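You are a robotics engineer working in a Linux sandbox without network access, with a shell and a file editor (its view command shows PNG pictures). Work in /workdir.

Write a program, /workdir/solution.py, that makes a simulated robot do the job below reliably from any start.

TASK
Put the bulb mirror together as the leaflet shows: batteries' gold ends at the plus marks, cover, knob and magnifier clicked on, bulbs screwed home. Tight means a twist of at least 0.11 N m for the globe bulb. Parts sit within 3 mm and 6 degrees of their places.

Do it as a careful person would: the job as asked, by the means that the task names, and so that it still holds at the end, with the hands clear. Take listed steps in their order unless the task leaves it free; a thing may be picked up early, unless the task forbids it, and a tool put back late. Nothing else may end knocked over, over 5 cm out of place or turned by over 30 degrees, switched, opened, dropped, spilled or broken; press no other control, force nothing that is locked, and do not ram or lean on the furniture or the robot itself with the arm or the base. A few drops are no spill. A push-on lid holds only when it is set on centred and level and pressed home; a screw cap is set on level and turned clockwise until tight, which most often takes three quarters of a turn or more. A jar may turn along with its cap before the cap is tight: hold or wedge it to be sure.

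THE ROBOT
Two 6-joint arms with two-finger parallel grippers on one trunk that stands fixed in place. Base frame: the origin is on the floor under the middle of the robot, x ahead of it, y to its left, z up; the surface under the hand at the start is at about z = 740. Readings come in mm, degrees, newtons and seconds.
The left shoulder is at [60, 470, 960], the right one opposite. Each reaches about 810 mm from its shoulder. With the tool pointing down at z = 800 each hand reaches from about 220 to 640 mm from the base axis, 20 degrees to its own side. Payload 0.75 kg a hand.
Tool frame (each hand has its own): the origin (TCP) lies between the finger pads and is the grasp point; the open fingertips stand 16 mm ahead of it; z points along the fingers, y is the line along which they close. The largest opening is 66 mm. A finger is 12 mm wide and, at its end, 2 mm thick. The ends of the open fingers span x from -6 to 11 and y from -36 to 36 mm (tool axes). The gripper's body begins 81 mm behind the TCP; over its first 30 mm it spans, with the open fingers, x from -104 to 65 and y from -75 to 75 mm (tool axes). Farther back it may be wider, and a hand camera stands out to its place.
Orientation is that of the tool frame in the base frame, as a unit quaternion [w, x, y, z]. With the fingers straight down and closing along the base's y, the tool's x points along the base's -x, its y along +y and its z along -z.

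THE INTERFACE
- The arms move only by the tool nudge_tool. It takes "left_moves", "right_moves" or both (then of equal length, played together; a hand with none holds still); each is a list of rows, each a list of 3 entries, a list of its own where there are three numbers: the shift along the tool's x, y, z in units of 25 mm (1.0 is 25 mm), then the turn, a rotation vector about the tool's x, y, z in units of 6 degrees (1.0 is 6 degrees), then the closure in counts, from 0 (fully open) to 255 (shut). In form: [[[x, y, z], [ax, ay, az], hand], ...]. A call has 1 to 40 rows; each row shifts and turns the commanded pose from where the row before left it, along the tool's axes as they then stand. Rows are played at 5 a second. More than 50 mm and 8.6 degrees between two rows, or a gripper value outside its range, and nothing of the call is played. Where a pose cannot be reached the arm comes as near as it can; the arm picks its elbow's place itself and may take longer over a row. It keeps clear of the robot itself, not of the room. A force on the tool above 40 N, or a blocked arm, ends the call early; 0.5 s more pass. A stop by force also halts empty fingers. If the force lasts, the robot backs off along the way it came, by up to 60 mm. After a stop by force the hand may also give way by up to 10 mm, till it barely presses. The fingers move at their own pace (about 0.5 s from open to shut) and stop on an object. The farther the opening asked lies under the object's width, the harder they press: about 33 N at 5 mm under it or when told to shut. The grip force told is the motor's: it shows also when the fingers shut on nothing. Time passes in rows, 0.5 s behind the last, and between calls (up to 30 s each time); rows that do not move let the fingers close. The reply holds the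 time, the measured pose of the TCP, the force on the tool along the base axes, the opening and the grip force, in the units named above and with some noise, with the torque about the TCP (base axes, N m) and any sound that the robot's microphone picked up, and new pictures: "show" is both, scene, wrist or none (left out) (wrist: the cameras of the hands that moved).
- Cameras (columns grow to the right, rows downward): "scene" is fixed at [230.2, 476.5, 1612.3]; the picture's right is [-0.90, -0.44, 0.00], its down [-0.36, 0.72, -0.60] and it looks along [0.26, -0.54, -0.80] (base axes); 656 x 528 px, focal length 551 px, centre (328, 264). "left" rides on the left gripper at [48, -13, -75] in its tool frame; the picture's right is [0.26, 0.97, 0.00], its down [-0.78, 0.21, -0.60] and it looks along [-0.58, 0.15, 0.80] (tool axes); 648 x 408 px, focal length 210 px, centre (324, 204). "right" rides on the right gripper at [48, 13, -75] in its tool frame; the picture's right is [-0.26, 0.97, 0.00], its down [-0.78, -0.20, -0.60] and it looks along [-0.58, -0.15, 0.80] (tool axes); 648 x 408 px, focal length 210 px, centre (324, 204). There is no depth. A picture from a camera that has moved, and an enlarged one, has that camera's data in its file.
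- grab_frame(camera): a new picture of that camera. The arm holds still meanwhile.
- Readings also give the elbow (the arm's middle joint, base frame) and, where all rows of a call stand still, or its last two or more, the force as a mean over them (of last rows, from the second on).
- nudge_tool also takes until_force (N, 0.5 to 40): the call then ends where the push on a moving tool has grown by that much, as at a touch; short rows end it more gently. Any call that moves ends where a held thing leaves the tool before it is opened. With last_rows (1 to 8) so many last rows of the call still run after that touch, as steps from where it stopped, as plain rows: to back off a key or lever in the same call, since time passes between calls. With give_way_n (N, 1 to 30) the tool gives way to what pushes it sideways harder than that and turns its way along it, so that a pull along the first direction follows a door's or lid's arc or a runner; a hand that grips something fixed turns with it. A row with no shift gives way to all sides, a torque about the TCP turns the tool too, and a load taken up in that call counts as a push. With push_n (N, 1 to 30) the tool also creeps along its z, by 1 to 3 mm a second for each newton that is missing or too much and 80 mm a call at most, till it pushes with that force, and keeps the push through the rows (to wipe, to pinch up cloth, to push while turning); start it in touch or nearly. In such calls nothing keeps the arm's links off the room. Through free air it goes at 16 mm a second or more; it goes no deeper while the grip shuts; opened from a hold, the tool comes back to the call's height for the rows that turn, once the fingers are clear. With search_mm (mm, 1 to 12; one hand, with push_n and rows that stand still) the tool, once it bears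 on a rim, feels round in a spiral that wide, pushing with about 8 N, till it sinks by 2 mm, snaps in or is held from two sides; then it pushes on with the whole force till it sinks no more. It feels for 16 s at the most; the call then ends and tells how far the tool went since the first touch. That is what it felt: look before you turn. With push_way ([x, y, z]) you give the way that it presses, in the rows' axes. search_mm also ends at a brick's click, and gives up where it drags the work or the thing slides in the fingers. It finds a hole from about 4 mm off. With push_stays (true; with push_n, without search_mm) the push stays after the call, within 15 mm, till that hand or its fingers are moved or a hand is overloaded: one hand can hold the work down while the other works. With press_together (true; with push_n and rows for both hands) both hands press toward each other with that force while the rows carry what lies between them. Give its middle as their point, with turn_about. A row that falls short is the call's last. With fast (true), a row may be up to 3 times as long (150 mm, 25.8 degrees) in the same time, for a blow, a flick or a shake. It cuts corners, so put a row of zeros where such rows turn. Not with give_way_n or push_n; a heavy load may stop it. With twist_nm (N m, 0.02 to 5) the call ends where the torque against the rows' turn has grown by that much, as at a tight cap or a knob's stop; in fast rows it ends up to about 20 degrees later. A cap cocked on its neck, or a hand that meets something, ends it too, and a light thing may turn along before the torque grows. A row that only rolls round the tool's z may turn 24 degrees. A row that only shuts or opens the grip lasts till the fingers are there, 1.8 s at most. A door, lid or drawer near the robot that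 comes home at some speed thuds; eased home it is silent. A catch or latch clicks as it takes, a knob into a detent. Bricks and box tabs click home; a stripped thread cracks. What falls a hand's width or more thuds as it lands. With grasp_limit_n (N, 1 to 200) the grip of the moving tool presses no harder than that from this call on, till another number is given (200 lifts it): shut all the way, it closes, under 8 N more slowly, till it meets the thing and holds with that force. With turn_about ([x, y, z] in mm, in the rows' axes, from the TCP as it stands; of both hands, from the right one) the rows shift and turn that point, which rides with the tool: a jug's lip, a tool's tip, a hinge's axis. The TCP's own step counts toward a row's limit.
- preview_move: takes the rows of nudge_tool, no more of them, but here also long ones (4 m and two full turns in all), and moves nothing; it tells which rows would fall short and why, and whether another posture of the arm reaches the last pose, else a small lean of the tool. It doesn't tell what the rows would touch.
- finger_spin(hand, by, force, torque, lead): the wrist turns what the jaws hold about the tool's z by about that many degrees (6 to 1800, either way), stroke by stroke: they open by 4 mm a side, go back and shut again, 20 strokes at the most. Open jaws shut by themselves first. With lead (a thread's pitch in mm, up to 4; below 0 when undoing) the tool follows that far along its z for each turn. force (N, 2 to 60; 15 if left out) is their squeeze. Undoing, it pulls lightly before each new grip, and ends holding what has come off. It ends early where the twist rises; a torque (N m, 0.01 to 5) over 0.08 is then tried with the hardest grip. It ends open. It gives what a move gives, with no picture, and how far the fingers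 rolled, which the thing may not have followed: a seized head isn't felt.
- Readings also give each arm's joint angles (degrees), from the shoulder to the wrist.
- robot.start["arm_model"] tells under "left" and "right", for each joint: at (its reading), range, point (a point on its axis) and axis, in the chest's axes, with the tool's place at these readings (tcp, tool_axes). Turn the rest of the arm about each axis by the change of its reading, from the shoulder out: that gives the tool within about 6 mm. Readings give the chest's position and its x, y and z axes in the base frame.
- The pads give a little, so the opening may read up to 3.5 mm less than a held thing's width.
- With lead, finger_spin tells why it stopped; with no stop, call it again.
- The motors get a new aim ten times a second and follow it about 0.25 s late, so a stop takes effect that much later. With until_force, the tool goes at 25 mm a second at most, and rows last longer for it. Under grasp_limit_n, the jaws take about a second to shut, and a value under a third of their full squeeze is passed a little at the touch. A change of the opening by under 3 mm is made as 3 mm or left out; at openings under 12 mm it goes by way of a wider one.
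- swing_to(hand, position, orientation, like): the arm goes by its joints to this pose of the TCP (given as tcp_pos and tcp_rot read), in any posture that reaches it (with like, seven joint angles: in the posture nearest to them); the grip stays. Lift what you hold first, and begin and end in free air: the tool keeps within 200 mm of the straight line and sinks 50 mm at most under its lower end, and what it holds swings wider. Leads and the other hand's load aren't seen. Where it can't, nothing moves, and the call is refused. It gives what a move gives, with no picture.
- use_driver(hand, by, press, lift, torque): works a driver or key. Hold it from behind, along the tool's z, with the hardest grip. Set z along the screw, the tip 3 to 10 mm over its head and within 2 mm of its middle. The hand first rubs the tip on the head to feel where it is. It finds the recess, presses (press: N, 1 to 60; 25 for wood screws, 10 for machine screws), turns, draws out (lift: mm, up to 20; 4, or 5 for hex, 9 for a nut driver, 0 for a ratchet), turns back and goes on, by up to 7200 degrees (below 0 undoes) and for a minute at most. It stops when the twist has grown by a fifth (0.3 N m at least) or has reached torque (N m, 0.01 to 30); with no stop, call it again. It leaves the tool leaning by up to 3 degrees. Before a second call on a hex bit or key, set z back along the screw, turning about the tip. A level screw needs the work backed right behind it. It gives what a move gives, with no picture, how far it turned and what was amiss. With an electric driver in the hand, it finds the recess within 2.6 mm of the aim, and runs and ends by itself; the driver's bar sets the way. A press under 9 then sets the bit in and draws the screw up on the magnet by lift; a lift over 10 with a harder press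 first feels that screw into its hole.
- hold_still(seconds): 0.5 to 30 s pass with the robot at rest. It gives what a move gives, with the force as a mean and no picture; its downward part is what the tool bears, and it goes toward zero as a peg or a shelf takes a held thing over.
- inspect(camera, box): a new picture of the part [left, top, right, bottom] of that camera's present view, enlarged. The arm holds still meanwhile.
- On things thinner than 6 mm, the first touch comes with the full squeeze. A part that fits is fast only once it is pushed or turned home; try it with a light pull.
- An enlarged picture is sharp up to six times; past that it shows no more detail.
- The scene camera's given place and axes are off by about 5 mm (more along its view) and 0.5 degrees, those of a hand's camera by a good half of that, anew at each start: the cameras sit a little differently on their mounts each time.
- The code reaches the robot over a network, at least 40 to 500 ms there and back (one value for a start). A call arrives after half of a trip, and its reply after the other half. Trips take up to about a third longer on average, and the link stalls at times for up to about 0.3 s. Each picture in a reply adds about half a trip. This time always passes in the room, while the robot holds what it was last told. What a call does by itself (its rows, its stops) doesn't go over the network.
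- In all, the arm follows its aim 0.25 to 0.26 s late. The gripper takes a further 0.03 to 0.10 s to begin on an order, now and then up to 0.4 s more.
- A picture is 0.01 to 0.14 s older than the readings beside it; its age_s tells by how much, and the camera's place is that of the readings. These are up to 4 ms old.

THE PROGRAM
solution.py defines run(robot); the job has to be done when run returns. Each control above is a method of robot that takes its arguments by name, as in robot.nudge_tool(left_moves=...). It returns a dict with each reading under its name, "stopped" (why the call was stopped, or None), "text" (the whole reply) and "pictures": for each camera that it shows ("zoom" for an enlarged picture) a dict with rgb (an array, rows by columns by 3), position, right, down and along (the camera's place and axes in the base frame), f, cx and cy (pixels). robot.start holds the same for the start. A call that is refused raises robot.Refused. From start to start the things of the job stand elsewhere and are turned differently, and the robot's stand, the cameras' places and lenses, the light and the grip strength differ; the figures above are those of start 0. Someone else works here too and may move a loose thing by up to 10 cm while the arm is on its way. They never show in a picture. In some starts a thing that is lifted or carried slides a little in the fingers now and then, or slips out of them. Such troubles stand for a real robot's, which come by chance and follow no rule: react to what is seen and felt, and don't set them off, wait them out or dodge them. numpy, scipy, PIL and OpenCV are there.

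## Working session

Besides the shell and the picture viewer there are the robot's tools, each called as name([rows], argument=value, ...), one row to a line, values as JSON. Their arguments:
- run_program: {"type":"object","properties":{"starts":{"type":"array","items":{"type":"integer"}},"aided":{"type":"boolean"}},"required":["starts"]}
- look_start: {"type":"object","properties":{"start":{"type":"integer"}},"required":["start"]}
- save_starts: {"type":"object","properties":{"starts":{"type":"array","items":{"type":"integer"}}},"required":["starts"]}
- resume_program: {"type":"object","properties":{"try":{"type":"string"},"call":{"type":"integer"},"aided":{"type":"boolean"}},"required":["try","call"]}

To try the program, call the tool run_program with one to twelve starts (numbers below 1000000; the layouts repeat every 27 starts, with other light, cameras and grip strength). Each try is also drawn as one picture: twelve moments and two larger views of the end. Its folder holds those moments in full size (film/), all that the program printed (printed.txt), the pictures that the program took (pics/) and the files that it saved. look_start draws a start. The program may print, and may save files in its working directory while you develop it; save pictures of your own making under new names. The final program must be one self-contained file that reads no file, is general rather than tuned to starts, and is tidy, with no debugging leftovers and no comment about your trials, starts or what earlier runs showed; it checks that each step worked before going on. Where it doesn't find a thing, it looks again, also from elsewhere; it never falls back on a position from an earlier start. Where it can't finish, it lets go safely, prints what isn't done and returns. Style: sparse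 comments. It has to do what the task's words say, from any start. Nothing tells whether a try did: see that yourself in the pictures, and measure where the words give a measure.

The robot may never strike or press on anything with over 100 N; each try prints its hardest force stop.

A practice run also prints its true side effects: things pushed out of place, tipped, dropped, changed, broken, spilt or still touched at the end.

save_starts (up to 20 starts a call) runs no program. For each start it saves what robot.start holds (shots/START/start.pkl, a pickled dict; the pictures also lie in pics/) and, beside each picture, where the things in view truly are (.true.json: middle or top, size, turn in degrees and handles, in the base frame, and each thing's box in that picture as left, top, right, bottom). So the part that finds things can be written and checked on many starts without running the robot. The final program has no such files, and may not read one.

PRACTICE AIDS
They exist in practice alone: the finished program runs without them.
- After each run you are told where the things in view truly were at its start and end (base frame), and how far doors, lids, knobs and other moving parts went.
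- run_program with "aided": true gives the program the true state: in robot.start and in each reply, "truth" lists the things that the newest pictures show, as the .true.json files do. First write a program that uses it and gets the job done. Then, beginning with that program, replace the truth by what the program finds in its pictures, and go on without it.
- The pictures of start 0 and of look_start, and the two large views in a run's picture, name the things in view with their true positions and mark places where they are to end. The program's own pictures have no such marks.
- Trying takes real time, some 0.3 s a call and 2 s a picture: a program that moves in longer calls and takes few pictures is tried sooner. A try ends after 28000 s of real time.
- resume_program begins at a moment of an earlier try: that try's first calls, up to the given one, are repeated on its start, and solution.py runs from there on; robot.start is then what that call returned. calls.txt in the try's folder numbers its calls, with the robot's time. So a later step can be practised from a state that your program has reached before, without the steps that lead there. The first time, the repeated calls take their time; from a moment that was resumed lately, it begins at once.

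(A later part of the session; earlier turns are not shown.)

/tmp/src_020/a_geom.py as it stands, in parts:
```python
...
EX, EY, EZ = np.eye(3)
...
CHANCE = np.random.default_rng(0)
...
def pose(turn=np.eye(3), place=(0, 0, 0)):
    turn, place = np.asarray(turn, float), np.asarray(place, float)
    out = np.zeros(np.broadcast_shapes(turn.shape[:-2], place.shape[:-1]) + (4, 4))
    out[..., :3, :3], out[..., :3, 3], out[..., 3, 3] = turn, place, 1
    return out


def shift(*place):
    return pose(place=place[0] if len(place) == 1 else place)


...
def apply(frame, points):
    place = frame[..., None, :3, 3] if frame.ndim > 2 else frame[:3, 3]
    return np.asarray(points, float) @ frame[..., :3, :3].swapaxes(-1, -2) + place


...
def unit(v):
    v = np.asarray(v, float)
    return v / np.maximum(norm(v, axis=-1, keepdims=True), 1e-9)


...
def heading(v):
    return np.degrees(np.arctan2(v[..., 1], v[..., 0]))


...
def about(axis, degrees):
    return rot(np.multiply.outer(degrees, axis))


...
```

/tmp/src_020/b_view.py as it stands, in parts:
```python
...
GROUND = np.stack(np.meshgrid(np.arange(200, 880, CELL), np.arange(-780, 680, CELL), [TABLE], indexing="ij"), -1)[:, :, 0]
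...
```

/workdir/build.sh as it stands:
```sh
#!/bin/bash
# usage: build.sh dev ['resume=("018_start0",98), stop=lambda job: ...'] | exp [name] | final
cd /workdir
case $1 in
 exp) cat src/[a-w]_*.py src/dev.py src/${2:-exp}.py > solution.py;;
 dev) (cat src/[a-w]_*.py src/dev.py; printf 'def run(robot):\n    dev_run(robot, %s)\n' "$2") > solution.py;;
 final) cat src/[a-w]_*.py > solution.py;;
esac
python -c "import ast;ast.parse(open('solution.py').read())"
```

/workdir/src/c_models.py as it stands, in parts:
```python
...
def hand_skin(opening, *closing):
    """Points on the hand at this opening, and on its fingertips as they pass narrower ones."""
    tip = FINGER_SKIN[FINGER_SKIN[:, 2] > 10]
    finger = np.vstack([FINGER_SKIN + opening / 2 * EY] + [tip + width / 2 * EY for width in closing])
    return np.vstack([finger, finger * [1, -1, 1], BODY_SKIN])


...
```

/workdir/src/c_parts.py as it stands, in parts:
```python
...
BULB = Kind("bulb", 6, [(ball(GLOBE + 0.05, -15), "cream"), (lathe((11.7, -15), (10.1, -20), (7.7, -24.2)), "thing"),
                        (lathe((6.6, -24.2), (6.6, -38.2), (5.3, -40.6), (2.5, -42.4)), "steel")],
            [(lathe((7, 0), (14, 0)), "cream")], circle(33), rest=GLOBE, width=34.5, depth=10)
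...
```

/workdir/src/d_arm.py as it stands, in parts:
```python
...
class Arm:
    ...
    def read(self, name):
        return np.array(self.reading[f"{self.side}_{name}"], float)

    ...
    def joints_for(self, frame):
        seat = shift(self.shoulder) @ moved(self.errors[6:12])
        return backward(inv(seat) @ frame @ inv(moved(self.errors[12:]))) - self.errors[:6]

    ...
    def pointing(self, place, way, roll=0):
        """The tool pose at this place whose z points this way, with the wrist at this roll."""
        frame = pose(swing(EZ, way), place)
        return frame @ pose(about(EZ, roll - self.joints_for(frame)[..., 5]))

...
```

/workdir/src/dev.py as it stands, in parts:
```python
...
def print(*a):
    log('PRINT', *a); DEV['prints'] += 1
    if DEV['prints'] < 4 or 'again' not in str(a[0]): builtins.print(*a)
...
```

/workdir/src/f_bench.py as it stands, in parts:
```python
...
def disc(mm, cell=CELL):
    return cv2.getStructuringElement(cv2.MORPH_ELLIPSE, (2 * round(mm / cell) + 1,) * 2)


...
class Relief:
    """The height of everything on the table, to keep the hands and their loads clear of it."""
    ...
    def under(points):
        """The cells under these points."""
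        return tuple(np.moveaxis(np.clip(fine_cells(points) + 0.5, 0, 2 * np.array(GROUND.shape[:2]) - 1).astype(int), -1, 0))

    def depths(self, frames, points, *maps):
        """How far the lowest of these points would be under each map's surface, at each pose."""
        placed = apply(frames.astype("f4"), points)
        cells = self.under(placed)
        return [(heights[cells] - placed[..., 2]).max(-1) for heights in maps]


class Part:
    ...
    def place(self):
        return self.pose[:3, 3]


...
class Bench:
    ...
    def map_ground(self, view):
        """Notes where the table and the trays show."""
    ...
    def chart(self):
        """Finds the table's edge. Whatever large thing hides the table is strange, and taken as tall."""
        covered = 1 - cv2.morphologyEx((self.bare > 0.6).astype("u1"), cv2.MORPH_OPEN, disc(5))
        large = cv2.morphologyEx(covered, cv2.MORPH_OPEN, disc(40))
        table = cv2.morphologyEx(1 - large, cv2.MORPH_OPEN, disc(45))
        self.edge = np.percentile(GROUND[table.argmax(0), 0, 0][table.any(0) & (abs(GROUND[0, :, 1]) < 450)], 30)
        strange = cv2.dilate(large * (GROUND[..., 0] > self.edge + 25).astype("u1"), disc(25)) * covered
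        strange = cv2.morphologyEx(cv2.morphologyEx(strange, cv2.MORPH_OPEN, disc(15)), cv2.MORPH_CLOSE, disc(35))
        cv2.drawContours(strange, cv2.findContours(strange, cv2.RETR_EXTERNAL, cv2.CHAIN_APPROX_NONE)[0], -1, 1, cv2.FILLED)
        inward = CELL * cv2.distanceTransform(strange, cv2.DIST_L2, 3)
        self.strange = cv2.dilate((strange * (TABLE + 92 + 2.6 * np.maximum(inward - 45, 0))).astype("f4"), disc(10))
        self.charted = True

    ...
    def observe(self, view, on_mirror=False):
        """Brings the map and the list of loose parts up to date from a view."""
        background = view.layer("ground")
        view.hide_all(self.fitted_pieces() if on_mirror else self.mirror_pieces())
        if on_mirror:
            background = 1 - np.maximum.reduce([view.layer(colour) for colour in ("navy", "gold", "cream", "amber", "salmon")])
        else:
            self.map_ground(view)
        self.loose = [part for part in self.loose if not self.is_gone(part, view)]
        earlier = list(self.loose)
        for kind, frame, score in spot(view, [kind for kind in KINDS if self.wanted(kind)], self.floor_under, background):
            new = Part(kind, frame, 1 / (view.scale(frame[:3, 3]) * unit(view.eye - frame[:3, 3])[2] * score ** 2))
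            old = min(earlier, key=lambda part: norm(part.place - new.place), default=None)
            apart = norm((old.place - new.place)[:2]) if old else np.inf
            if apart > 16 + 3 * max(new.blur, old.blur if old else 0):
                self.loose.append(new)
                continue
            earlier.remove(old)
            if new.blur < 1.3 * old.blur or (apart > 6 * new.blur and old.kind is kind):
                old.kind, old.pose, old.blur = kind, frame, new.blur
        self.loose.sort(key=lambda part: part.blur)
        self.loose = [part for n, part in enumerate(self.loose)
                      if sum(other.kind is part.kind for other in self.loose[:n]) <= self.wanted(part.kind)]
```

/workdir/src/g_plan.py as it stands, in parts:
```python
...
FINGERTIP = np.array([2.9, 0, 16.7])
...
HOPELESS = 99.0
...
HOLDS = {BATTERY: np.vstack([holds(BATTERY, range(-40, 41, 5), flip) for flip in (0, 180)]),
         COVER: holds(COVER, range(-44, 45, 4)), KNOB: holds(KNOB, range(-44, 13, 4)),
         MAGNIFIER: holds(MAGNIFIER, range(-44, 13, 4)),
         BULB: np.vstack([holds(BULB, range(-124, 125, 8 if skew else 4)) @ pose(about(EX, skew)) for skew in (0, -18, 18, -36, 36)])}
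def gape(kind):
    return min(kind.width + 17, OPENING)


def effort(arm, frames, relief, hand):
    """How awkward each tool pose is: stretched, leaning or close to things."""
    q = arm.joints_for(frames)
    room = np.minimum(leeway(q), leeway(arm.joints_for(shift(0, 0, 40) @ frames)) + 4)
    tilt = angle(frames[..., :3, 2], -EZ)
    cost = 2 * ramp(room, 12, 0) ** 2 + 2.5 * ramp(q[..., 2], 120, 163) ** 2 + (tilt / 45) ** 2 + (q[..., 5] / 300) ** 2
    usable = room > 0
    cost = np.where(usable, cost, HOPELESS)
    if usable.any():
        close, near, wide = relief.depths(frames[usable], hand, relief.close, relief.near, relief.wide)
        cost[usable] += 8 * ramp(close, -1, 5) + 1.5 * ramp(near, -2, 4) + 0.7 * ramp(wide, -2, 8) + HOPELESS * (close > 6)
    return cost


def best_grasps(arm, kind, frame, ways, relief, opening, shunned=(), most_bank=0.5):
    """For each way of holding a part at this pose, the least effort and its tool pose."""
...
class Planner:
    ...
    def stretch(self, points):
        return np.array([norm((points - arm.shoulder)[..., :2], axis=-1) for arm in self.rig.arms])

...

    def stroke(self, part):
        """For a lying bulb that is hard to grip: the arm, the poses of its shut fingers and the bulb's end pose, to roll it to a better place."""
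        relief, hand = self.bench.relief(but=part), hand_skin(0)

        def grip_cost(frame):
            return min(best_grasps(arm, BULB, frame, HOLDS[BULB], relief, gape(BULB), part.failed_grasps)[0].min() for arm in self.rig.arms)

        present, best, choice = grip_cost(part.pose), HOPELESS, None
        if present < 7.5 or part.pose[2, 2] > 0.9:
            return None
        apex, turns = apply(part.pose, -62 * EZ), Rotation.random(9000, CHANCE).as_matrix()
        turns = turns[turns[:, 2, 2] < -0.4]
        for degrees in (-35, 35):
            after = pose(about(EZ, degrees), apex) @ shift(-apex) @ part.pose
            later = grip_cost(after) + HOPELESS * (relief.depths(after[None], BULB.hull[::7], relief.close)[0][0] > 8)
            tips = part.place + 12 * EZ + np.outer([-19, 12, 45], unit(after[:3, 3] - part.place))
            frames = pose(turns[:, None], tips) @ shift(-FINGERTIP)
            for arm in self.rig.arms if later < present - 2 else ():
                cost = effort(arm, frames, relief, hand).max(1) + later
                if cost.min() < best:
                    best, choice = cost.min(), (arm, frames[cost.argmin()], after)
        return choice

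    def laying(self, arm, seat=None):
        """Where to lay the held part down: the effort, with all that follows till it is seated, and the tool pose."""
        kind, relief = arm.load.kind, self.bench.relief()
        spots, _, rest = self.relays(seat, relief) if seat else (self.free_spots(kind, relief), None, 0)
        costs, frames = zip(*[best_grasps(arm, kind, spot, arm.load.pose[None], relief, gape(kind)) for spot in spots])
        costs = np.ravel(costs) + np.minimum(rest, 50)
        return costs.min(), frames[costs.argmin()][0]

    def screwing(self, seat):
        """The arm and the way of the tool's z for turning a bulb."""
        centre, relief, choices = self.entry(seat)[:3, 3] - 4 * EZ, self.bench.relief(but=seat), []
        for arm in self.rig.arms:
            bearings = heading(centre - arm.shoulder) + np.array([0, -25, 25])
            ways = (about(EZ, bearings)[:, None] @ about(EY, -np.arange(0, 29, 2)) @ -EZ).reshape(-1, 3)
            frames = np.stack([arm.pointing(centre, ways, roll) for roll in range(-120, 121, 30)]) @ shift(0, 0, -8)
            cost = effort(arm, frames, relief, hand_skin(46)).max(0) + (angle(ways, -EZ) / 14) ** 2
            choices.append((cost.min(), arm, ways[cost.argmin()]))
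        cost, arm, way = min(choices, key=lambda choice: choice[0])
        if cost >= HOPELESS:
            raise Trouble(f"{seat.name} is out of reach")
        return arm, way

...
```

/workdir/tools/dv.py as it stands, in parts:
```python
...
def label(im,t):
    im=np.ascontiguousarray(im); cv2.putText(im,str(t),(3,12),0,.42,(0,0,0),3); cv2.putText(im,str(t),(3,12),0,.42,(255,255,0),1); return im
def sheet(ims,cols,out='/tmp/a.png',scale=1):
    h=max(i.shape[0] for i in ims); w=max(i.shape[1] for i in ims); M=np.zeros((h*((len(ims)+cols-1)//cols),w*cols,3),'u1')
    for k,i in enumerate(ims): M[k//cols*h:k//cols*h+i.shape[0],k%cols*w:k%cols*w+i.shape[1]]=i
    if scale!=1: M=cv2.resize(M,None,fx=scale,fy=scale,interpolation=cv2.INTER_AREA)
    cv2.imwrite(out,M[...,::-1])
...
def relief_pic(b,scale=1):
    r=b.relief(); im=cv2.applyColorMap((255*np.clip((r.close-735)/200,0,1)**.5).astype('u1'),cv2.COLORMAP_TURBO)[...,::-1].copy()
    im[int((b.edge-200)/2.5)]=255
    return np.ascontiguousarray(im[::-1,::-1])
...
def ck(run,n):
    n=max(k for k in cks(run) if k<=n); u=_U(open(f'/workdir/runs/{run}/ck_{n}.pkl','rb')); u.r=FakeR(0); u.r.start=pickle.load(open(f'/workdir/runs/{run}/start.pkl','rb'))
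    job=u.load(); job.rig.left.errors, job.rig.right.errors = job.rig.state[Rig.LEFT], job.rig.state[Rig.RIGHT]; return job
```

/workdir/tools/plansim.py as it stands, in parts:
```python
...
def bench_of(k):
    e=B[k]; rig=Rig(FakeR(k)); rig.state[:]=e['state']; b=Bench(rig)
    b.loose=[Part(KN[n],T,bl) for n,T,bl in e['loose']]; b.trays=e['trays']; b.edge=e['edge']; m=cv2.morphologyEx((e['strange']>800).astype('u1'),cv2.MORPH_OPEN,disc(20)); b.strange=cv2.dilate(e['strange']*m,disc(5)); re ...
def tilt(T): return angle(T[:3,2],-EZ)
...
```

View /tmp/a.png

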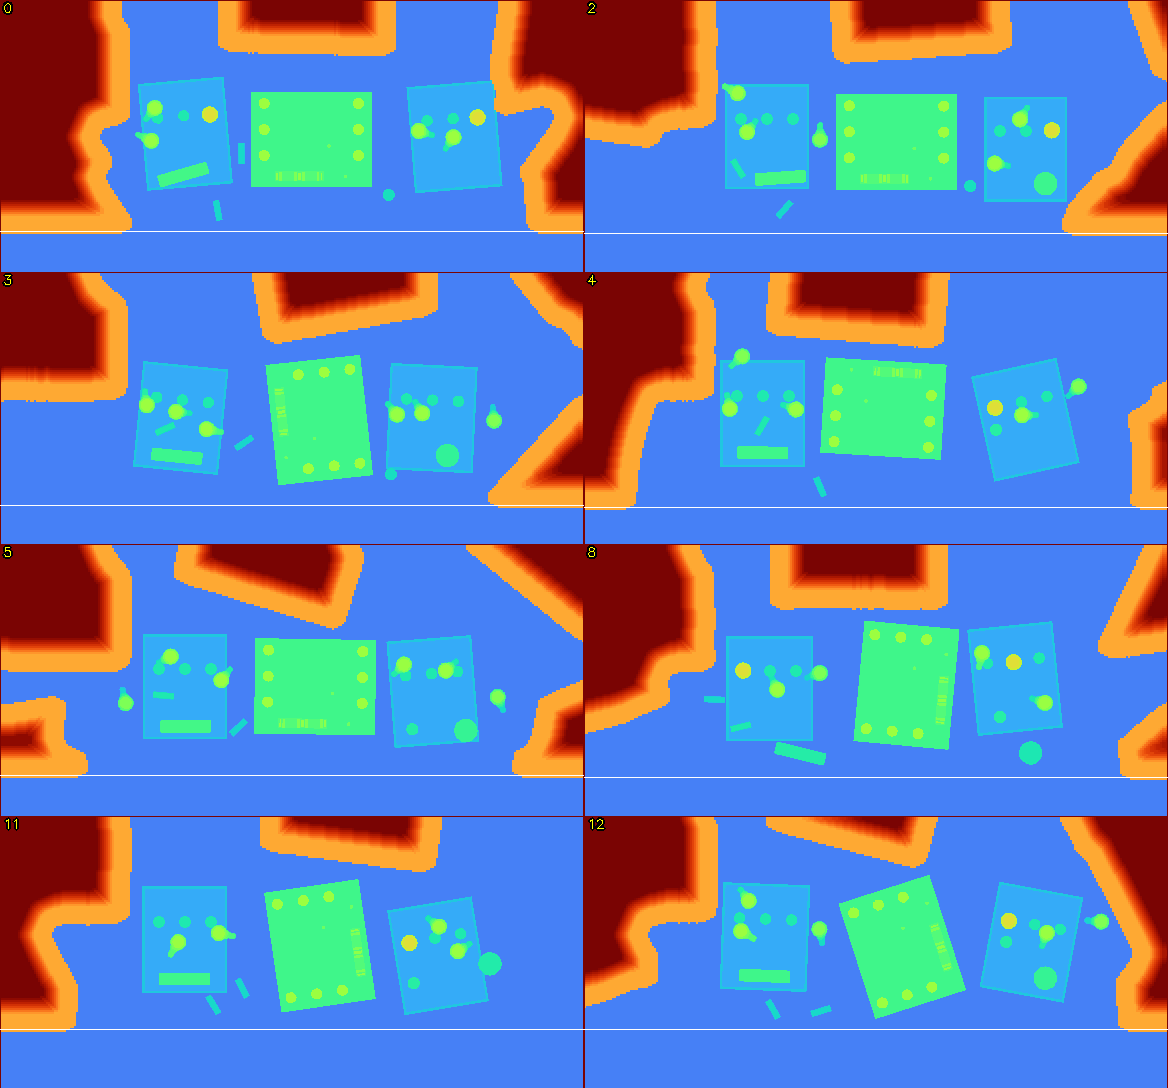

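```bash
cd /workdir && cat > /tmp/t.py <<'E'
exec(open('/workdir/tools/plansim.py').read().split("if __name__")[0])
b=bench_of(1); P=Planner(b); part=[p for p in b.loose if p.place[0]>740][0]; arm=b.rig.left
relief=b.relief(but=part); hand=hand_skin(0)
print(relief.close[Relief.under(np.array([700,340,0])+np.outer(np.arange(0,40,2.5),EY))])
apex,turns=apply(part.pose,-62*EZ),Rotation.random(30000,CHANCE).as_matrix(); turns=turns[turns[:,2,2]<-.4]
for deg in (-25,-35,-50):
  after=pose(about(EZ,deg),apex)@shift(-apex)@part.pose
  print(deg,after[:3,3],best_grasps(arm,BULB,after,HOLDS[BULB],relief,gape(BULB))[0].min())
after=pose(about(EZ,-35),apex)@shift(-apex)@part.pose
for back,up in ((19,12),(11,13),(5,14)):
    tips=part.place+up*EZ+np.outer([-back,12,45],unit(after[:3,3]-part.place))
    F=pose(turns[:,None],tips)@shift(-FINGERTIP); c=effort(arm,F,relief,hand); i=c.max(1).argmin()
    print(back,up,c[i],(c.max(1)<50).sum(),(c.max(1)<12).sum(),arm.joints_for(F[i,0]).round(),tilt(F[i,0]))
ims=[]
for k in (0,2,3,4,5,8,11,12):
    run=f'020_start{k}'; job=ck(run,9999); t=time.time()
    job.bench.chart(); t=time.time()-t; ims.append(label(relief_pic(job.bench),f'{k} edge {job.bench.edge} {t:.2f}s'))
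sheet(ims,2,scale=.8)
E
python /tmp/t.py
```

```text
[740. 740. 740. 740. 740. 740. 740. 740. 740. 832. 832. 832. 832. 832. 832. 832.]
-25 [750.04 303.81 758.96] 8.733011719035872
-35 [741.92 297.48 758.96] 6.771738647129503
-50 [728.   290.87 758.96] 4.329364730739526
19 12 [99. 99. 99.] 0 0 [-23.  93. 178.  48.  86.  32.] 46.670802707500044
11 13 [99. 99. 99.] 0 0 [-24.  93. 178.  48.  87.  31.] 46.670802707500044
5 14 [6.51 4.4  9.57] 9 4 [ -20.   79.  144.   71.   34. -140.] 57.94656148364332
```

View /tmp/a.png

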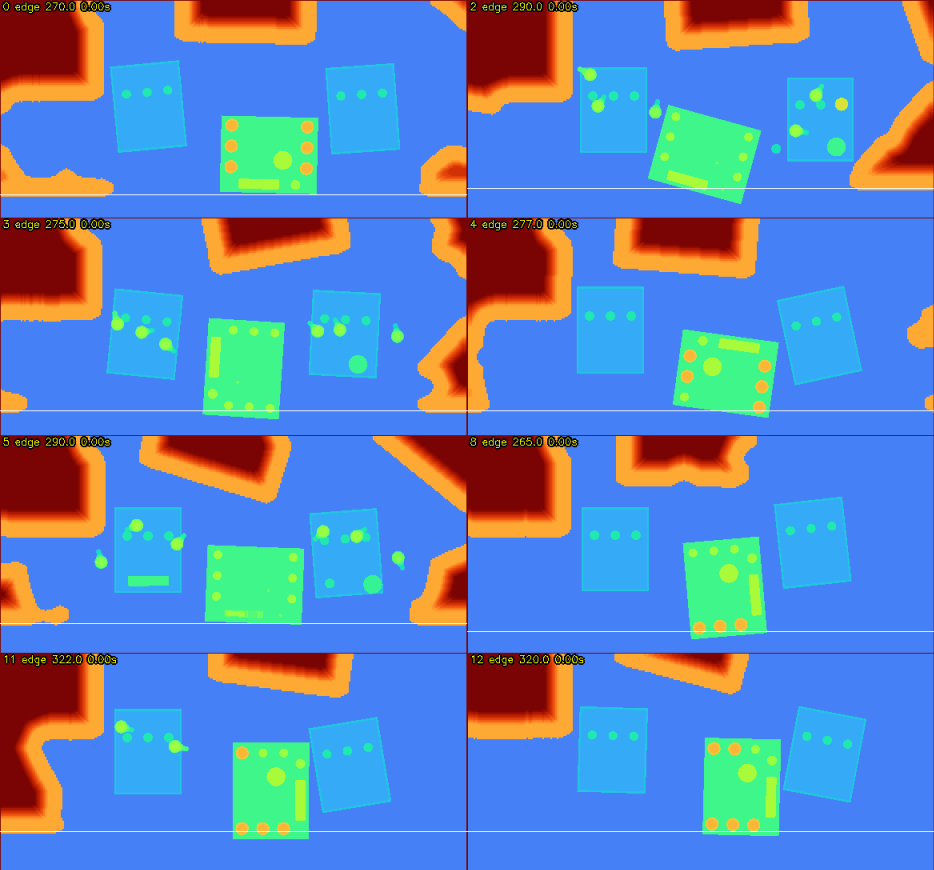

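```bash
cd /workdir && python - <<'E'
def sub(p,a,b,n=1):
    s=open(p).read(); assert s.count(a)==n,(p,a,s.count(a)); open(p,'w').write(s.replace(a,b))
def cut(p,a,b,new):
    s=open(p).read(); i=s.index(a); j=s.index(b,i); open(p,'w').write(s[:i]+new+s[j:])
p='src/f_bench.py'
sub(p,'''        table = cv2.morphologyEx(1 - large, cv2.MORPH_OPEN, disc(45))
        self.edge = np.percentile(GROUND[table.argmax(0), 0, 0][table.any(0) & (abs(GROUND[0, :, 1]) < 450)], 30)
''','''        if not self.charted:
            table = cv2.morphologyEx(1 - large, cv2.MORPH_OPEN, disc(45))
            self.edge = np.percentile(GROUND[table.argmax(0), 0, 0][table.any(0) & (abs(GROUND[0, :, 1]) < 450)], 30)
''')
sub(p,'''            self.map_ground(view)
''','''            self.map_ground(view)
            if self.charted:
                self.chart()
''')
p='src/g_plan.py'
cut(p,'    def stroke(','    def laying(','''    def stroke(self, part):
        """How to roll a lying bulb that is hard to grip to a better place: the arm, the tool's way and the bulb's end pose."""
        relief, arm = self.bench.relief(but=part), self.rig.arms[self.stretch(part.place).argmin()]

        def grip_cost(frame):
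            return best_grasps(arm, BULB, frame, HOLDS[BULB], relief, gape(BULB), part.failed_grasps)[0].min()

        present, best, choice = grip_cost(part.pose), HOPELESS, None
        if present < 7.5 or part.pose[2, 2] > 0.9:
            return None
        ways = leanings(heading(part.place - arm.shoulder) + np.arange(-45, 46, 6), np.arange(0, 66, 4))
        turns = np.vstack([arm.pointing(part.place, ways, roll)[:, :3, :3] for roll in range(-160, 161, 12)])
        apex = apply(part.pose, -62 * EZ)
        for degrees in (-35, 35):
            after = pose(about(EZ, degrees), apex) @ shift(-apex) @ part.pose
            later = grip_cost(after)
            if later > present - 2 or relief.depths(after[None], BULB.hull[::7], relief.close)[0][0] > 8:
                continue
            for run_up in (19, 11, 4):
                tips = part.place + 13 * EZ + np.outer([-run_up, 36], unit(after[:3, 3] - part.place))
                frames = pose(turns[:, None], tips) @ shift(-FINGERTIP)
                cost = effort(arm, frames, relief, hand_skin(0)).max(1) + later + (19 - run_up) / 7
                if cost.min() < best:
                    best, choice = cost.min(), (arm, frames[cost.argmin()], after)
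        return choice

''')
sub(p,'''            bearings = heading(centre - arm.shoulder) + np.array([0, -25, 25])
            ways = (about(EZ, bearings)[:, None] @ about(EY, -np.arange(0, 29, 2)) @ -EZ).reshape(-1, 3)
''','''            ways = leanings(heading(centre - arm.shoulder) + np.array([0, -25, 25]), np.arange(0, 29, 2))
''')
sub(p,'''def effort(''','''def leanings(bearings, tilts):
    """Ways down that lean toward each of these bearings by each of these angles."""
    return (about(EZ, bearings)[:, None] @ about(EY, -tilts) @ -EZ).reshape(-1, 3)


def effort(''')
E
(python tools/plansim.py 1 7 8 11 13 & python tools/plansim.py 16 19 22 25; wait) | sed 's/| b[au][LR] [0-3]\/[0-3] t[0-9]*\( s[lr][0-9]*\)\? //g'
```

```text
start 16 edge 300 M [ 501. -134.  177.] | PULL r t0 -> [416. -96. 176.] d=9.6 | PULL r t21 -> [405. -89. 180.] d=3.8 | coL 1/2 t28 | knR 0/0 t4 | maR 0/0 t0 | [relay bulb l 0.7/3.0 [550.  72.]->[417. 475.]] | STROKE 13 [725. 313. 759.]->[690. 307. 759.] t44 e[2.6 1. ] | [relay bulb l 4.3/3.6 [690. 307.]->[416. 460.]] 10s
start 19 edge 295 M [523. -97. -95.] | PULL r t0 -> [ 451. -103. -125.] d=7.8 | PULL r t34 -> [ 415.  -54. -100.] d=0.9 | coL 0/1 t4 | knR 0/0 t0 | maR 0/0 t0 | [relay bulb l 0.0/3.4 [550. 302.]->[405. 425.]] 5s
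start 22 edge 290 M [ 477. -133.  -88.] | PULL r t12 -> [ 446. -112.  -80.] d=5.9 | PULL r t8 -> [ 398. -103.  -96.] d=3.0 | PULL r t0 -> [401. -34. -91.] d=0.0 | coL 0/1 t16 | knR 1/0 t8 | maR 0/0 t0 | [relay bulb l 0.5/3.1 [638. 293.]->[466. 462.]] | [relay bulb r 0.2/3.2 [ 585. -501.]->[ 419. -259.]] | [relay bulb l 0.4/3.5 [586. 147.]->[425. 477.]] 10s
start 1 edge 295 M [ 523. -117.  -88.] | PULL r t0 -> [ 438. -108. -121.] d=5.6 | PULL r t0 -> [ 428. -102. -126.] d=3.9 | baL 8/2 t20 | coL 0/3 t24 | knR 0/0 t0 | maR 0/0 t0 | PULL r t0 -> [ 468. -124. -107.] d=12.2 | PULL r t20 -> [ 413. -113.  -84.] d=1.1 | [relay bulb l 0.3/4.4 [619. 219.]->[354. 165.]] | STROKE 99 [765. 325. 759.]->[742. 297. 759.] t52 e[5.4 2.8] | [relay bulb l 5.6/4.4 [742. 297.]->[358. 124.]] 28s
start 25 edge 290 M [525. -50. -90.] | PULL r t13 -> [498.  -3. -99.] d=2.9 | PULL l t2 -> [468. -17. -84.] d=0.8 | coL 0/1 t8 | knR 0/0 t0 | maR 0/0 t8 | [relay bulb r 0.0/3.0 [ 503. -227.]->[ 482. -535.]] 6s
start 7 edge 290 M [ 525. -100. -112.] | PULL r t52 -> [455. -76. -84.] d=5.5 | PULL r t9 -> [410. -62. -99.] d=1.0 | coL 1/2 t12 | knR 0/0 t0 | maR 0/0 t0 | [relay bulb l 0.2/3.0 [612. 283.]->[412. 390.]] | [relay bulb r 0.4/3.0 [ 586. -366.]->[ 420. -577.]] | [relay bulb l 0.4/3.4 [587. 140.]->[405. 460.]] 8s
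start 8 edge 290 M [ 524. -127.   -5.] | PULL r t0 -> [ 414. -138.    8.] d=9.8 | [relay battery l 0.1/2.3 [488. 353.]->[328.  18.]] | [relay battery l 0.0/2.3 [419. 286.]->[328.  20.]] | coR 9/3 t32 | knR 0/0 t0 | maR 0/0 t0 | [relay bulb r 0.1/3.0 [ 607. -314.]->[ 386. -629.]] | [relay bulb l 0.4/3.4 [554.  89.]->[411.  33.]] 13s
start 11 edge 345 M [ 552. -123.    8.] | PULL r t0 -> [ 461. -159.    5.] d=8.2 | [relay battery l 0.6/2.8 [405. 144.]->[383.   9.]] | [relay cover l 0.1/4.5 [469. 216.]->[400.  36.]] | coR 0/2 t20 | knR 0/0 t4 | maR 0/0 t4 | PULL r t16 -> [ 460. -167.    2.] d=2.5 | [relay bulb l 0.1/3.5 [561. 230.]->[427.  31.]] | [relay bulb l 0.6/3.8 [647. 297.]->[433.  18.]] | [relay bulb l 0.6/3.3 [585. 130.]->[417.  39.]] 17s
start 13 edge 340 M [ 618. -102.  -80.] | PULL r t43 -> [598. -88. -75.] d=50.6 | PULL l t37 -> [ 580. -104.  -65.] d=32.6 | PULL r t33 -> [ 575. -100.  -65.] d=30.4 | PULL r t28 -> [ 576. -102.  -65.] d=30.9 | [relay battery l 0.9/2.4 [532. 173.]->[364. -13.]] | PULL r t25 -> [546. -85. -61.] d=13.8 | PULL r t7 -> [524. -76. -70.] d=8.5 | PULL r t5 -> [483. -53. -89.] d=2.1 | coL 2/3 t8 | knR 0/0 t0 | maR 0/0 t4 | PULL l t1 -> [456. -78. -74.] d=0.6 | ASIDE 14 r -> [ 488. -102.  -60.] | [relay bulb l 0.3/11.9 [552. 226.]->[418.  92.]] | [relay bulb r 2.0/3.2 [418.  91.]->[ 473. -601.]] 40s
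```

```bash
cd /workdir
./build.sh dev '' && cat tools/dig.py
```

```text
import sys,re,glob,collections
for d in sorted(glob.glob(f'/workdir/runs/{sys.argv[1]}_start*'),key=lambda d:int(d.split('start')[-1])):
    if len(sys.argv)>2 and d.split('start')[-1] not in sys.argv[2:]: continue
    L=open(d+'/log.txt').read().split('\n'); act=''; out=[]; c=collections.Counter()
    for l in L:
        m=re.match(r'\[(\d+) (\d+)\] (.*)',l)
        if not m: continue
        n,t,x=m.groups()
        if re.match('[A-Z_]{4,}',x) and not x.startswith('PRINT'): act=x.split('[')[0].strip().lower(); c[x.split()[0]]+=1
        if x.startswith('PRINT') and 'again' in x:
            out.append(f"{n}:{act[:6]}:"+x[6:].replace('; trying again','').replace('the mirror is not where it was','M?').replace('the ','').replace('hand ','')[:44])
    print(d.split('/')[-1],'pull',c['PULL_MIRROR'],'lay',c['LAY_DOWN'],'|',' | '.join(out))
```

run_program(starts=[1,16], aided=true)

```text
start 1: the program ran to its end; ended at 2073 s after 614 calls; force stops 2, the hardest at 44 N; side effects: none; picture: runs/022_start1/film.png
truly, at the start (base frame, mm): bulb mirror middle [523.0, -117.0, 762.0], turned -88.0 degrees; battery middle [341.0, 103.0, 747.0], turned 105.0 degrees; battery middle [488.0, 329.0, 747.0], turned -24.0 degrees; battery cover middle [441.0, 201.0, 756.0], turned -88.0 degrees; dimmer knob middle [463.0, -359.0, 753.0], turned -36.0 degrees; round magnifier middle [436.0, -557.0, 750.0], turned -30.0 degrees; globe bulb middle [754.0, 319.0, 755.0], turned -142.0 degrees; globe bulb middle [608.0, 217.0, 765.0], turned 13.0 degrees; globe bulb middle [577.0, 60.0, 755.0], turned -92.0 degrees; globe bulb middle [508.0, -345.0, 760.0], turned -154.0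 degrees; globe bulb middle [477.0, -421.0, 760.0], turned -144.0 degrees; globe bulb middle [647.0, -609.0, 755.0], turned 68.0 degrees; battery tray middle [536.0, 204.0, 749.0], turned -88.0 degrees; bulb tray middle [501.0, -413.0, 749.0], turned -90.0 degrees
truly, at the end (base frame, mm): bulb mirror middle [396.0, -70.0, 762.0], turned -90.0 degrees; battery cover middle [304.0, -43.0, 779.0], turned -90.0 degrees; dimmer knob middle [463.0, -359.0, 753.0], turned -36.0 degrees; round magnifier middle [436.0, -557.0, 750.0], turned -30.0 degrees; globe bulb middle [754.0, 319.0, 755.0], turned -142.0 degrees; globe bulb middle [608.0, 217.0, 765.0], turned 16.0 degrees; globe bulb middle [577.0, 60.0, 755.0], turned -92.0 degrees; globe bulb middle [508.0, -345.0, 760.0], turned -154.0 degrees; globe bulb middle [477.0, -421.0, 760.0], turned -144.0 degrees; globe bulb middle [647.0, -609.0, 755.0], turned 68.0 degrees; bulb tray middle [501.0, -413.0, 749.0], turned -90.0 degrees; blue pyjama top middle [693.0, 529.0, 776.0], its own corners (two of the hem, then the upper outer ends) [[614.0, 525.0, 745.0], [686.0, 533.0, 745.0], [742.0, 431.0, 745.0], [638.0, 606.0, 745.0]], the middle of its top edge [777.0, 506.0, 749.0], 20% lying open; battery tray middle [536.0, 204.0, 749.0], turned -88.0 degrees; wash tub middle [690.0, 520.0, 785.0], turned -90.0 degrees
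battery 1 does not sit right; trying again
the battery cannot be reached; trying again
the battery is not where it was; trying again
Not done: cover, knob, magnifier, left bulb 1, left bulb 2, left bulb 3, right bulb 1, right bulb 2, right bulb 3

start 16: the program ran to its end; ended at 1642 s after 728 calls; force stops 1, the hardest at 40 N; side effects: none; picture: runs/022_start16/film.png
truly, at the start (base frame, mm): bulb mirror middle [501.0, -134.0, 762.0], turned 177.0 degrees; battery middle [407.0, 72.0, 747.0], turned 124.0 degrees; battery middle [498.0, 243.0, 752.0], turned 160.0 degrees; battery cover middle [430.0, 230.0, 756.0], turned -90.0 degrees; dimmer knob middle [433.0, -372.0, 753.0], turned 33.0 degrees; round magnifier middle [371.0, -542.0, 750.0], turned -80.0 degrees; globe bulb middle [719.0, 323.0, 755.0], turned -121.0 degrees; globe bulb middle [579.0, 207.0, 760.0], turned -2.0 degrees; globe bulb middle [554.0, 82.0, 755.0], turned 112.0 degrees; globe bulb middle [551.0, -330.0, 761.0], turned -51.0 degrees; globe bulb middle [569.0, -411.0, 775.0], turned -92.0 degrees; globe bulb middle [562.0, -563.0, 755.0], turned -60.0 degrees; battery tray middle [525.0, 230.0, 749.0], turned -90.0 degrees; bulb tray middle [524.0, -409.0, 749.0], turned -92.0 degrees
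truly, at the end (base frame, mm): bulb mirror middle [393.0, -86.0, 761.0], turned 177.0 degrees; battery cover middle [428.0, 4.0, 776.0], turned 177.0 degrees; dimmer knob middle [313.0, 10.0, 772.0], turned 79.0 degrees; round magnifier middle [350.0, -68.0, 775.0], turned -33.0 degrees; globe bulb middle [270.0, -170.0, 795.0], turned 21.0 degrees; globe bulb middle [274.0, -105.0, 795.0], turned 122.0 degrees; globe bulb middle [277.0, -40.0, 795.0], turned 142.0 degrees; globe bulb middle [506.0, -182.0, 797.0], turned 174.0 degrees; globe bulb middle [513.0, -52.0, 797.0], turned -50.0 degrees; globe bulb middle [509.0, -117.0, 797.0], turned -169.0 degrees; bulb tray middle [524.0, -409.0, 749.0], turned -92.0 degrees; battery tray middle [525.0, 231.0, 749.0], turned -90.0 degrees; blue pyjama top middle [693.0, 529.0, 776.0], its own corners (two of the hem, then the upper outer ends) [[614.0, 525.0, 745.0], [686.0, 533.0, 745.0], [742.0, 431.0, 745.0], [638.0, 606.0, 745.0]], the middle of its top edge [777.0, 506.0, 749.0], 20% lying open; wash tub middle [690.0, 520.0, 785.0], turned -90.0 degrees
right bulb 2 did not enter; trying again
right bulb 2 did not enter; trying again
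the left hand missed its grip; trying again
The bulb mirror is put together.
```

```bash
cd /workdir; python tools/dig.py 022; n=$(grep -n "INSERT" runs/022_start1/log.txt | head -1 | cut -d: -f1); sed -n "$n,+62p" runs/022_start1/log.txt | cut -c1-210
```

```text
022_start1 pull 12 lay 1 | 116:press_:battery 1 does not sit right | 116:fetch :battery cannot be reached | 148:fetch :battery is not where it was | 152:fetch :battery cannot be reached by right hand | 173:fetch :right missed its grip | 176:fetch :battery cannot be reached by right hand | 176:fetch :battery cannot be reached | 179:fetch :battery cannot be reached by right hand | 202:fetch :battery has been moved | 262:fetch :battery cannot be reached by right hand | 262:fetch :battery cannot be reached | 284:insert:battery 1 did not enter | 296:insert:battery 1 did not enter | 318:fetch :battery cannot be reached by right hand | 318:fetch :battery cannot be reached | 369:insert:cover did not enter | 397:press_:cover did not click | 412:press_:cover does not sit right | 412:fetch :cover cannot be reached | 432:search:cover cannot be reached | 452:search:no cover was found | 471:search:no cover was found | 490:search:cover cannot be reached | 511:search:cover is not where it was | 526:search:cover cannot be reached | 541:search:cover cannot be reached | 559:search:cover cannot be reached | 577:search:no cover was found | 595:search:no cover was found | 613:search:no cover was found
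022_start16 pull 2 lay 3 | 485:insert:right bulb 2 did not enter | 508:insert:right bulb 2 did not enter | 566:fetch :left missed its grip | 569:roll_o:bulb is not where it was | 594:fetch :bulb cannot be reached
[66 227] INSERT left battery 2
[67 235] mirror l share 0.77 hits 137 innov [-0.2 -0.2 0.1 0. -0.1 0.3] M [391.9 -113.3 -98.8] true [395.0, -112.0, -98.0]
[68 235] fit battery held share 0.71 hits 69 change [-0. 0.8 -0.3 0.1 0.1 -0.4] true-est [3.3 0.2 1.4] tilt 9/1
[70 240] settle x1 z 791.0 elbow 125 tilt 12 off [-0.2 0.5 -0.5] F [0.4 -0.7 1.2] w 13.0
[72 244] bear6 from z 780.6 off [-1.4 0.2 -2.5] F [1.9 -5.2 8.8] w 13.0
[73 245] text: nudge_tool heard: snap
[73 245] bear12 from z 778.2 off [-1.4 0.3 -1.7] F [1.7 -5.6 12.2] w 13.0
[76 250] PRESS_HOME battery 2
[78 255] mirror l share 0.72 hits 141 innov [-0.1 -0.1 0.1 0.3 -0.4 0.4] M [391.6 -113.2 -98.7] true [395.0, -112.0, -98.0]
[79 255] fit battery share 0.91 hits 117 change [-0. 1.5 -0.3 -0.1 -0. 0.4] true-est [2.6 0.5 -0.4] tilt 11/1
[79 255] FETCH battery 1
[79 255] pickup battery 1 cost 5.5 left [488.3 327.2 747. ] tilt 20 q [-18. 42. 79. -7. 19. 15.]
[81 264] loose ba(489,327) co(441,198) ma(428,-560) kn(458,-362) bu(565,54) bu(482,-424) bu(638,-624) bu(497,-337) bu(764,312) bu(619,215)
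[82 264] fit battery share 0.99 hits 111 change [0. -0.1 0.1 -0.3 -0.1 0.5] true-est [-0.6 2.1 0.7] tilt 11/0
[82 264] pickup battery 1 cost 3.9 left [488.6 326.9 746.3] tilt 15 q [-18. 44. 84. -3. 26. 10.]
[87 274] settle x2 z 759.4 elbow 84 tilt 15 off [0.5 -0.7 1. ] F [-1.1 -0.1 1.6] w 29.5
[90 278] fit battery held share 0.93 hits 63 change [-0. 0.5 0.3 -0.3 -0.1 1.5] true-est [0.1 2.5 0.3] tilt 12/0
[90 278] INSERT left battery 1
[91 284] mirror l share 0.96 hits 179 innov [-0. 0.1 -0.1 0.2 -0.3 -0.4] M [391.5 -113.7 -98.8] true [395.0, -112.0, -98.0]
[92 284] fit battery held share 0.82 hits 55 change [0. 1.7 0.3 -0.8 -0.1 0.8] true-est [3.3 0. -0.9] tilt 12/2
[97 293] settle x4 z 791.0 elbow 143 tilt 17 off [-0.2 0. -1.6] F [5.3 -9.6 -1.2] w 13.0
[99 296] bear6 from z 781.6 off [-0.3 0.1 -0.5] F [0. 0.4 10.2] w 13.0
[100 298] bear12 from z 781.0 off [-0.4 0.4 -0.4] F [-0.4 1. 14.5] w 13.0
[103 303] PRESS_HOME battery 1
[106 308] settle x1 z 793.0 elbow 142 tilt 17 off [-0.7 0. 0.9] F [1.4 -1.3 2. ] w 0.0
[108 312] bear10 from z 788.1 off [0.2 -0.6 0.1] F [2.9 -4.4 16.7] w 0.0
[109 313] bear17 from z 788.1 off [-0.1 -0.2 0.1] F [5.3 -10. 23.5] w 0.0
[110 315] bear23 from z 788.2 off [-0. -0.1 0. ] F [4.9 -8.5 27.7] w 0.0
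[111 316] bear28 from z 788.2 off [-0.1 0.1 0. ] F [6.5 -9.9 33. ] w 0.0
[112 318] bear33 from z 788.2 off [-0.1 -0. -0. ] F [4. -7.4 35.1] w 0.0
[115 324] mirror l share 0.89 hits 218 innov [-0. 0. 0. -0.4 -0.2 -0.2] M [391.4 -113.5 -98.8] true [395.0, -112.0, -98.0]
[116 324] fit battery share 0.85 hits 98 change [-0. -9.2 -0.2 -4.6 -0.4 7.6] true-est [3. -3.6 -4.6] tilt 16/9
[116 324] PRINT battery 1 does not sit right; trying again
[116 324] FETCH battery 1
[116 324] pickup battery 1 cost 93.6 right [301. -93.4 785.6] tilt 20 q [55. 36. 78. 19. 22. -45.]
[116 324] PRINT the battery cannot be reached; trying again
[116 324] FETCH battery 1
[116 324] SURVEY battery
[118 338] loose co(441,198) ma(428,-560) kn(458,-362) bu(565,54) bu(482,-424) bu(638,-624) bu(497,-337) bu(619,215) bu(764,313)
[119 343] loose co(441,198) ma(428,-560) kn(458,-362) bu(565,54) bu(482,-424) bu(638,-624) bu(497,-337) bu(619,215) bu(764,313)
[120 350] loose co(441,198) ma(428,-560) kn(458,-362) bu(565,54) bu(482,-424) bu(638,-624) bu(497,-337) bu(619,215) bu(764,313)
[121 354] loose co(441,198) ma(428,-560) kn(458,-362) bu(482,-424) bu(638,-624) bu(566,54) bu(497,-337) bu(619,215) bu(764,313)
[124 368] loose co(441,198) ma(428,-560) kn(458,-361) bu(638,-624) bu(566,54) bu(482,-424) bu(498,-337) bu(619,215) bu(764,313)
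[125 373] loose co(441,198) ma(429,-559) kn(457,-361) bu(638,-624) bu(566,54) bu(498,-337) bu(482,-424) bu(619,215) bu(764,313)
[126 380] loose co(441,198) ma(429,-559) kn(457,-361) bu(638,-624) bu(566,54) bu(498,-337) bu(482,-424) bu(619,215) bu(764,313)
[127 386] loose co(441,198) ma(429,-559) kn(458,-361) bu(638,-624) bu(566,54) bu(482,-424) bu(619,215) bu(499,-337) bu(764,313)
[129 392] loose co(441,198) ma(429,-559) kn(458,-361) bu(638,-624) bu(565,54) bu(482,-424) bu(764,312) bu(619,215) bu(499,-337)
[129 392] SEARCH_ROUND left 
[132 406] mirror l share 0.89 hits 322 innov [0.1 0. -0. -0.2 -0. -0.4] M [391.4 -113.5 -98.8] true [395.0, -112.0, -98.0]
[132 406] loose co(441,198) ma(429,-559) ba(297,-102) kn(458,-361) bu(638,-624) bu(565,54) bu(482,-424) bu(764,312) bu(619,215) bu(499,-337)
[132 406] loose co(441,198) ma(429,-559) ba(297,-102) kn(458,-361) bu(638,-624) bu(565,54) bu(482,-424) bu(764,312) bu(619,215) bu(499,-337)
[132 406] pickup battery 1 cost 98.8 right [296.6 -102.4 772.9] tilt 0 q [59. 43. 91. -2. 44. 157.]
[132 406] PULL_MIRROR right [391.9 -76.3 -97.6]
[136 434] mirror r share 0.82 hits 177 innov [-0.1 0. 0.1 0.7 -0.5 -0.1] M [391.1 -114. -98.8] true [395.0, -112.0, -98.0]
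[139 440] settle x1 z 787.0 elbow 85 tilt 0 off [0.2 -0.2 2.3] F [0.3 1. 2.2] w 43.6
[144 452] mirror r share 0.79 hits 170 innov [-0.1 0. -0.4 -0.8 0.4 -0.2] M [392.9 -79.5 -98. ] true [396.0, -78.0, -98.0]
[144 452] FETCH battery 1
[144 452] pickup battery 1 cost -2.2 left [296.6 -102.4 772.9] tilt 25 q [-62. 65. 131. -19. 49. 49.]
[147 464] loose ba(302,-70) co(441,198) ma(429,-559) ba(297,-102) kn(458,-361) bu(638,-624) bu(565,54) bu(482,-424) bu(764,312) bu(619,215) bu(499,-337)
[148 464] fit battery share 0.00 hits 0 change [-0. -0. 0. 0. 0. 0.] true-est [8.4 38.4 8.1] tilt 16/0
[148 464] PRINT the battery is not where it was; trying again
[148 464] FETCH battery 1
[148 464] pickup battery 1 cost 9.0 right [301.8 -69.6 772.6] tilt 0 q [60. 47. 100. -2. 49. 155.]
```

```bash
cd /workdir && awk -F'[][ ]' '$2>=268 && $2<=412' runs/022_start1/log.txt | grep -v "loose\|pickup\|FETCH" | sed 's/ M \[.*//; s/hits [0-9]* //' | cut -c1-170 | tail -72
```

```text
[284 868] INSERT right battery 1
[285 871] mirror r share 0.98 innov [0. 0. 0.4 2.1 -0.1 0.3]
[286 871] fit battery held share 0.75 change [0.2 -7.7 1. -0.8 0.1 2.9] true-est [3.3 1.6 0.3] tilt 15/11
[292 881] settle x5 z 791.0 elbow 80 tilt 17 off [1.2 2.6 2.6] F [-0.5 4.2 20.9] w 13.0
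[294 885] bear6 from z 792.6 off [-0.6 3.7 0.6] F [4.3 5.4 12. ] w 13.0
[295 886] bear9 from z 793.2 off [-0.8 3.6 0. ] F [2.7 4.1 11. ] w 13.0
[296 888] PRINT battery 1 did not enter; trying again
[296 888] INSERT right battery 1
[297 891] mirror r share 0.97 innov [0.1 0.1 -0. 0.2 0.2 0.7]
[298 891] fit battery held share 0.59 change [0. -5.4 -0.9 -1.1 0.3 0.3] true-est [3.2 0.2 1.1] tilt 15/17
[298 891] INSERT right battery 1
[298 891] LAY_DOWN right 
[302 904] PULL_MIRROR left [392.4 -74.3 -88.9]
[305 921] mirror l share 0.93 innov [0. -0. 0. -0.3 0.2 -0. ]
[309 928] settle x2 z 787.0 elbow 123 tilt 0 off [0.9 0.3 -0.9] F [1.7 -3.2 0.5] w 44.3
[314 940] mirror l share 0.91 innov [0. 0. -2.9 1.6 -4.8 -0.4]
[318 953] fit battery share 0.88 change [0. -11.2 -0.9 5. 0.2 7.6] true-est [3.4 1.3 0.5] tilt 16/11
[318 953] PRINT the battery cannot be reached by the right hand; trying again
[318 953] PRINT the battery cannot be reached; trying again
[321 970] fit battery share 0.89 change [0. -0. 0.1 -0.6 0.1 1.3] true-est [8.9 3. -0.7] tilt 11/0
[325 980] settle x1 z 759.2 elbow 101 tilt 20 off [0.3 -0.7 1.7] F [0.3 -0.2 -2. ] w 29.9
[328 984] fit battery held share 0.90 change [0. 0.4 -0.4 0.1 0. 0.4] true-est [8.4 2.4 -0.2] tilt 11/1
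[328 984] INSERT right battery 1
[329 990] mirror r share 0.70 innov [-0.1 0.1 -0. -0.6 0.3 0.4]
[330 990] fit battery held share 0.78 change [0. -0.9 0.5 0.2 -0.1 0.3] true-est [3. 1.1 0.6] tilt 12/1
[336 1001] settle x5 z 791.0 elbow 82 tilt 20 off [-2. 0.4 1.5] F [0.4 8.6 3.2] w 13.0
[337 1003] text: nudge_tool heard: snap
[338 1004] bear6 from z 784.8 off [-2.1 0.8 0.3] F [-1.9 1.3 15.8] w 13.0
[341 1009] text: nudge_tool heard: thud
[341 1009] PRESS_HOME battery 1
[343 1013] mirror r share 0.77 innov [0.1 0.1 -0. 0. 0.1 0.3]
[344 1013] fit battery share 0.91 change [0. -1.8 0.3 -0.4 0.6 0.8] true-est [2.2 1.1 -0.8] tilt 12/2
[348 1027] fit cover share 0.91 change [-0.1 -0.1 -0.1 0.1 -0. 1.1] true-est [1.1 1.9 -0.3] tilt 0/0
[354 1038] settle x3 z 769.1 elbow 97 tilt 8 off [-0.5 1.7 -1.2] F [0.7 0.4 1.4] w 45.0
[357 1042] fit cover held share 0.81 change [-0.1 0.9 0. -0.4 0. 0.6] true-est [1.4 1.9 -0.2] tilt 2/1
[357 1042] INSERT left cover
[358 1047] mirror l share 0.93 innov [-0. 0. 0.1 -0.3 -0.3 -0.1]
[359 1047] fit cover held share 0.94 change [0.3 -0.6 -0. -0.1 -0.3 -0.9] true-est [3.3 1. 0.3] tilt 2/1
[365 1057] settle x5 z 800.0 elbow 128 tilt 8 off [0.1 0.2 -2.2] F [2. -0.9 1.3] w 28.1
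[367 1060] bear6 from z 790.1 off [2.3 -1.6 -0.2] F [0.7 -1.2 9.7] w 28.1
[368 1062] bear9 from z 789.9 off [2.3 -1.2 -0. ] F [2. -6.8 13.2] w 28.1
[369 1064] PRINT cover did not enter; trying again
[369 1064] INSERT left cover
[370 1066] mirror l share 0.92 innov [0. 0. 0. -0.1 -0.1 -0.1]
[371 1066] fit cover held share 0.89 change [0.7 0.1 -0.1 0.1 -0.6 0.1] true-est [2.5 1.2 0.2] tilt 0/1
[377 1076] settle x5 z 800.0 elbow 128 tilt 7 off [-0.7 2. -2.3] F [-2. 2.9 1. ] w 28.1
[379 1080] bear6 from z 781.3 off [-0.4 -1.3 -0.5] F [-0.5 -0.2 8.7] w 28.1
[380 1081] bear12 from z 780.7 off [-0.5 -1.3 -0.3] F [0.1 -2.6 14.2] w 28.1
[383 1086] PRESS_HOME cover
[386 1091] settle x1 z 797.5 elbow 130 tilt 7 off [-0.5 0.4 0.5] F [1.1 -1.1 1.6] w 0.0
[388 1094] bear10 from z 790.3 off [0. -0.9 -0.2] F [-1. 0.8 13.7] w 0.0
[389 1096] bear17 from z 790.0 off [0. -0.8 -0. ] F [-1.4 -2.3 21.7] w 0.0
[390 1098] bear23 from z 790.0 off [0.2 -0.7 -0.1] F [2.2 -5.8 29. ] w 0.0
[391 1099] bear28 from z 790.0 off [0.1 -0.8 -0.1] F [3.8 -9. 37.4] w 0.0
[392 1101] text: nudge_tool stopped in row 2 (left hand): the force on the tool passed its limit at 44 N (the readings are from after the stop)
[392 1101] bear33 from z 789.9 off [-0.1 -1.2 0.7] F [1.8 0.4 1.3] w 0.0
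[396 1108] mirror l share 0.92 innov [0. 0. -0. -0.2 -0.2 -0.3]
[397 1108] fit cover share 0.99 change [0.5 1.6 -0.6 2.8 0.7 -0.5] true-est [2.6 0.5 0.5] tilt 1/2
[397 1108] PRINT cover did not click; trying again
[397 1108] PRESS_HOME cover
[401 1116] settle x2 z 797.5 elbow 129 tilt 7 off [-1.3 2.6 -2.5] F [-1.2 -0.5 0.8] w 0.0
[403 1119] bear10 from z 790.6 off [1.3 -0.6 -0.3] F [-1.1 0.5 12.3] w 0.0
[404 1121] bear17 from z 790.3 off [1.4 -0.4 -0.2] F [2.1 -4.4 20.1] w 0.0
[405 1122] bear23 from z 790.1 off [1.4 -0.2 -0. ] F [2.1 -4.1 24.5] w 0.0
[406 1124] bear28 from z 790.1 off [1.5 -0.2 -0.1] F [3.2 -5.5 33. ] w 0.0
[407 1125] text: nudge_tool stopped in row 2 (left hand): the force on the tool passed its limit at 43 N (the readings are from after the stop)
[407 1125] bear33 from z 790.0 off [0.7 -1. 0.8] F [-0.4 1.1 0.6] w 0.0
[411 1133] mirror l share 0.91 innov [0. 0. -0. 0. -0.1 0.1]
[412 1133] fit cover share 1.00 change [1.1 1.5 -0.6 2.4 0.8 -0.3] true-est [2.6 1.2 0.3] tilt 1/2
[412 1133] PRINT cover does not sit right; trying again
[412 1133] PRINT the cover cannot be reached; trying again
[412 1133] SURVEY cover
```

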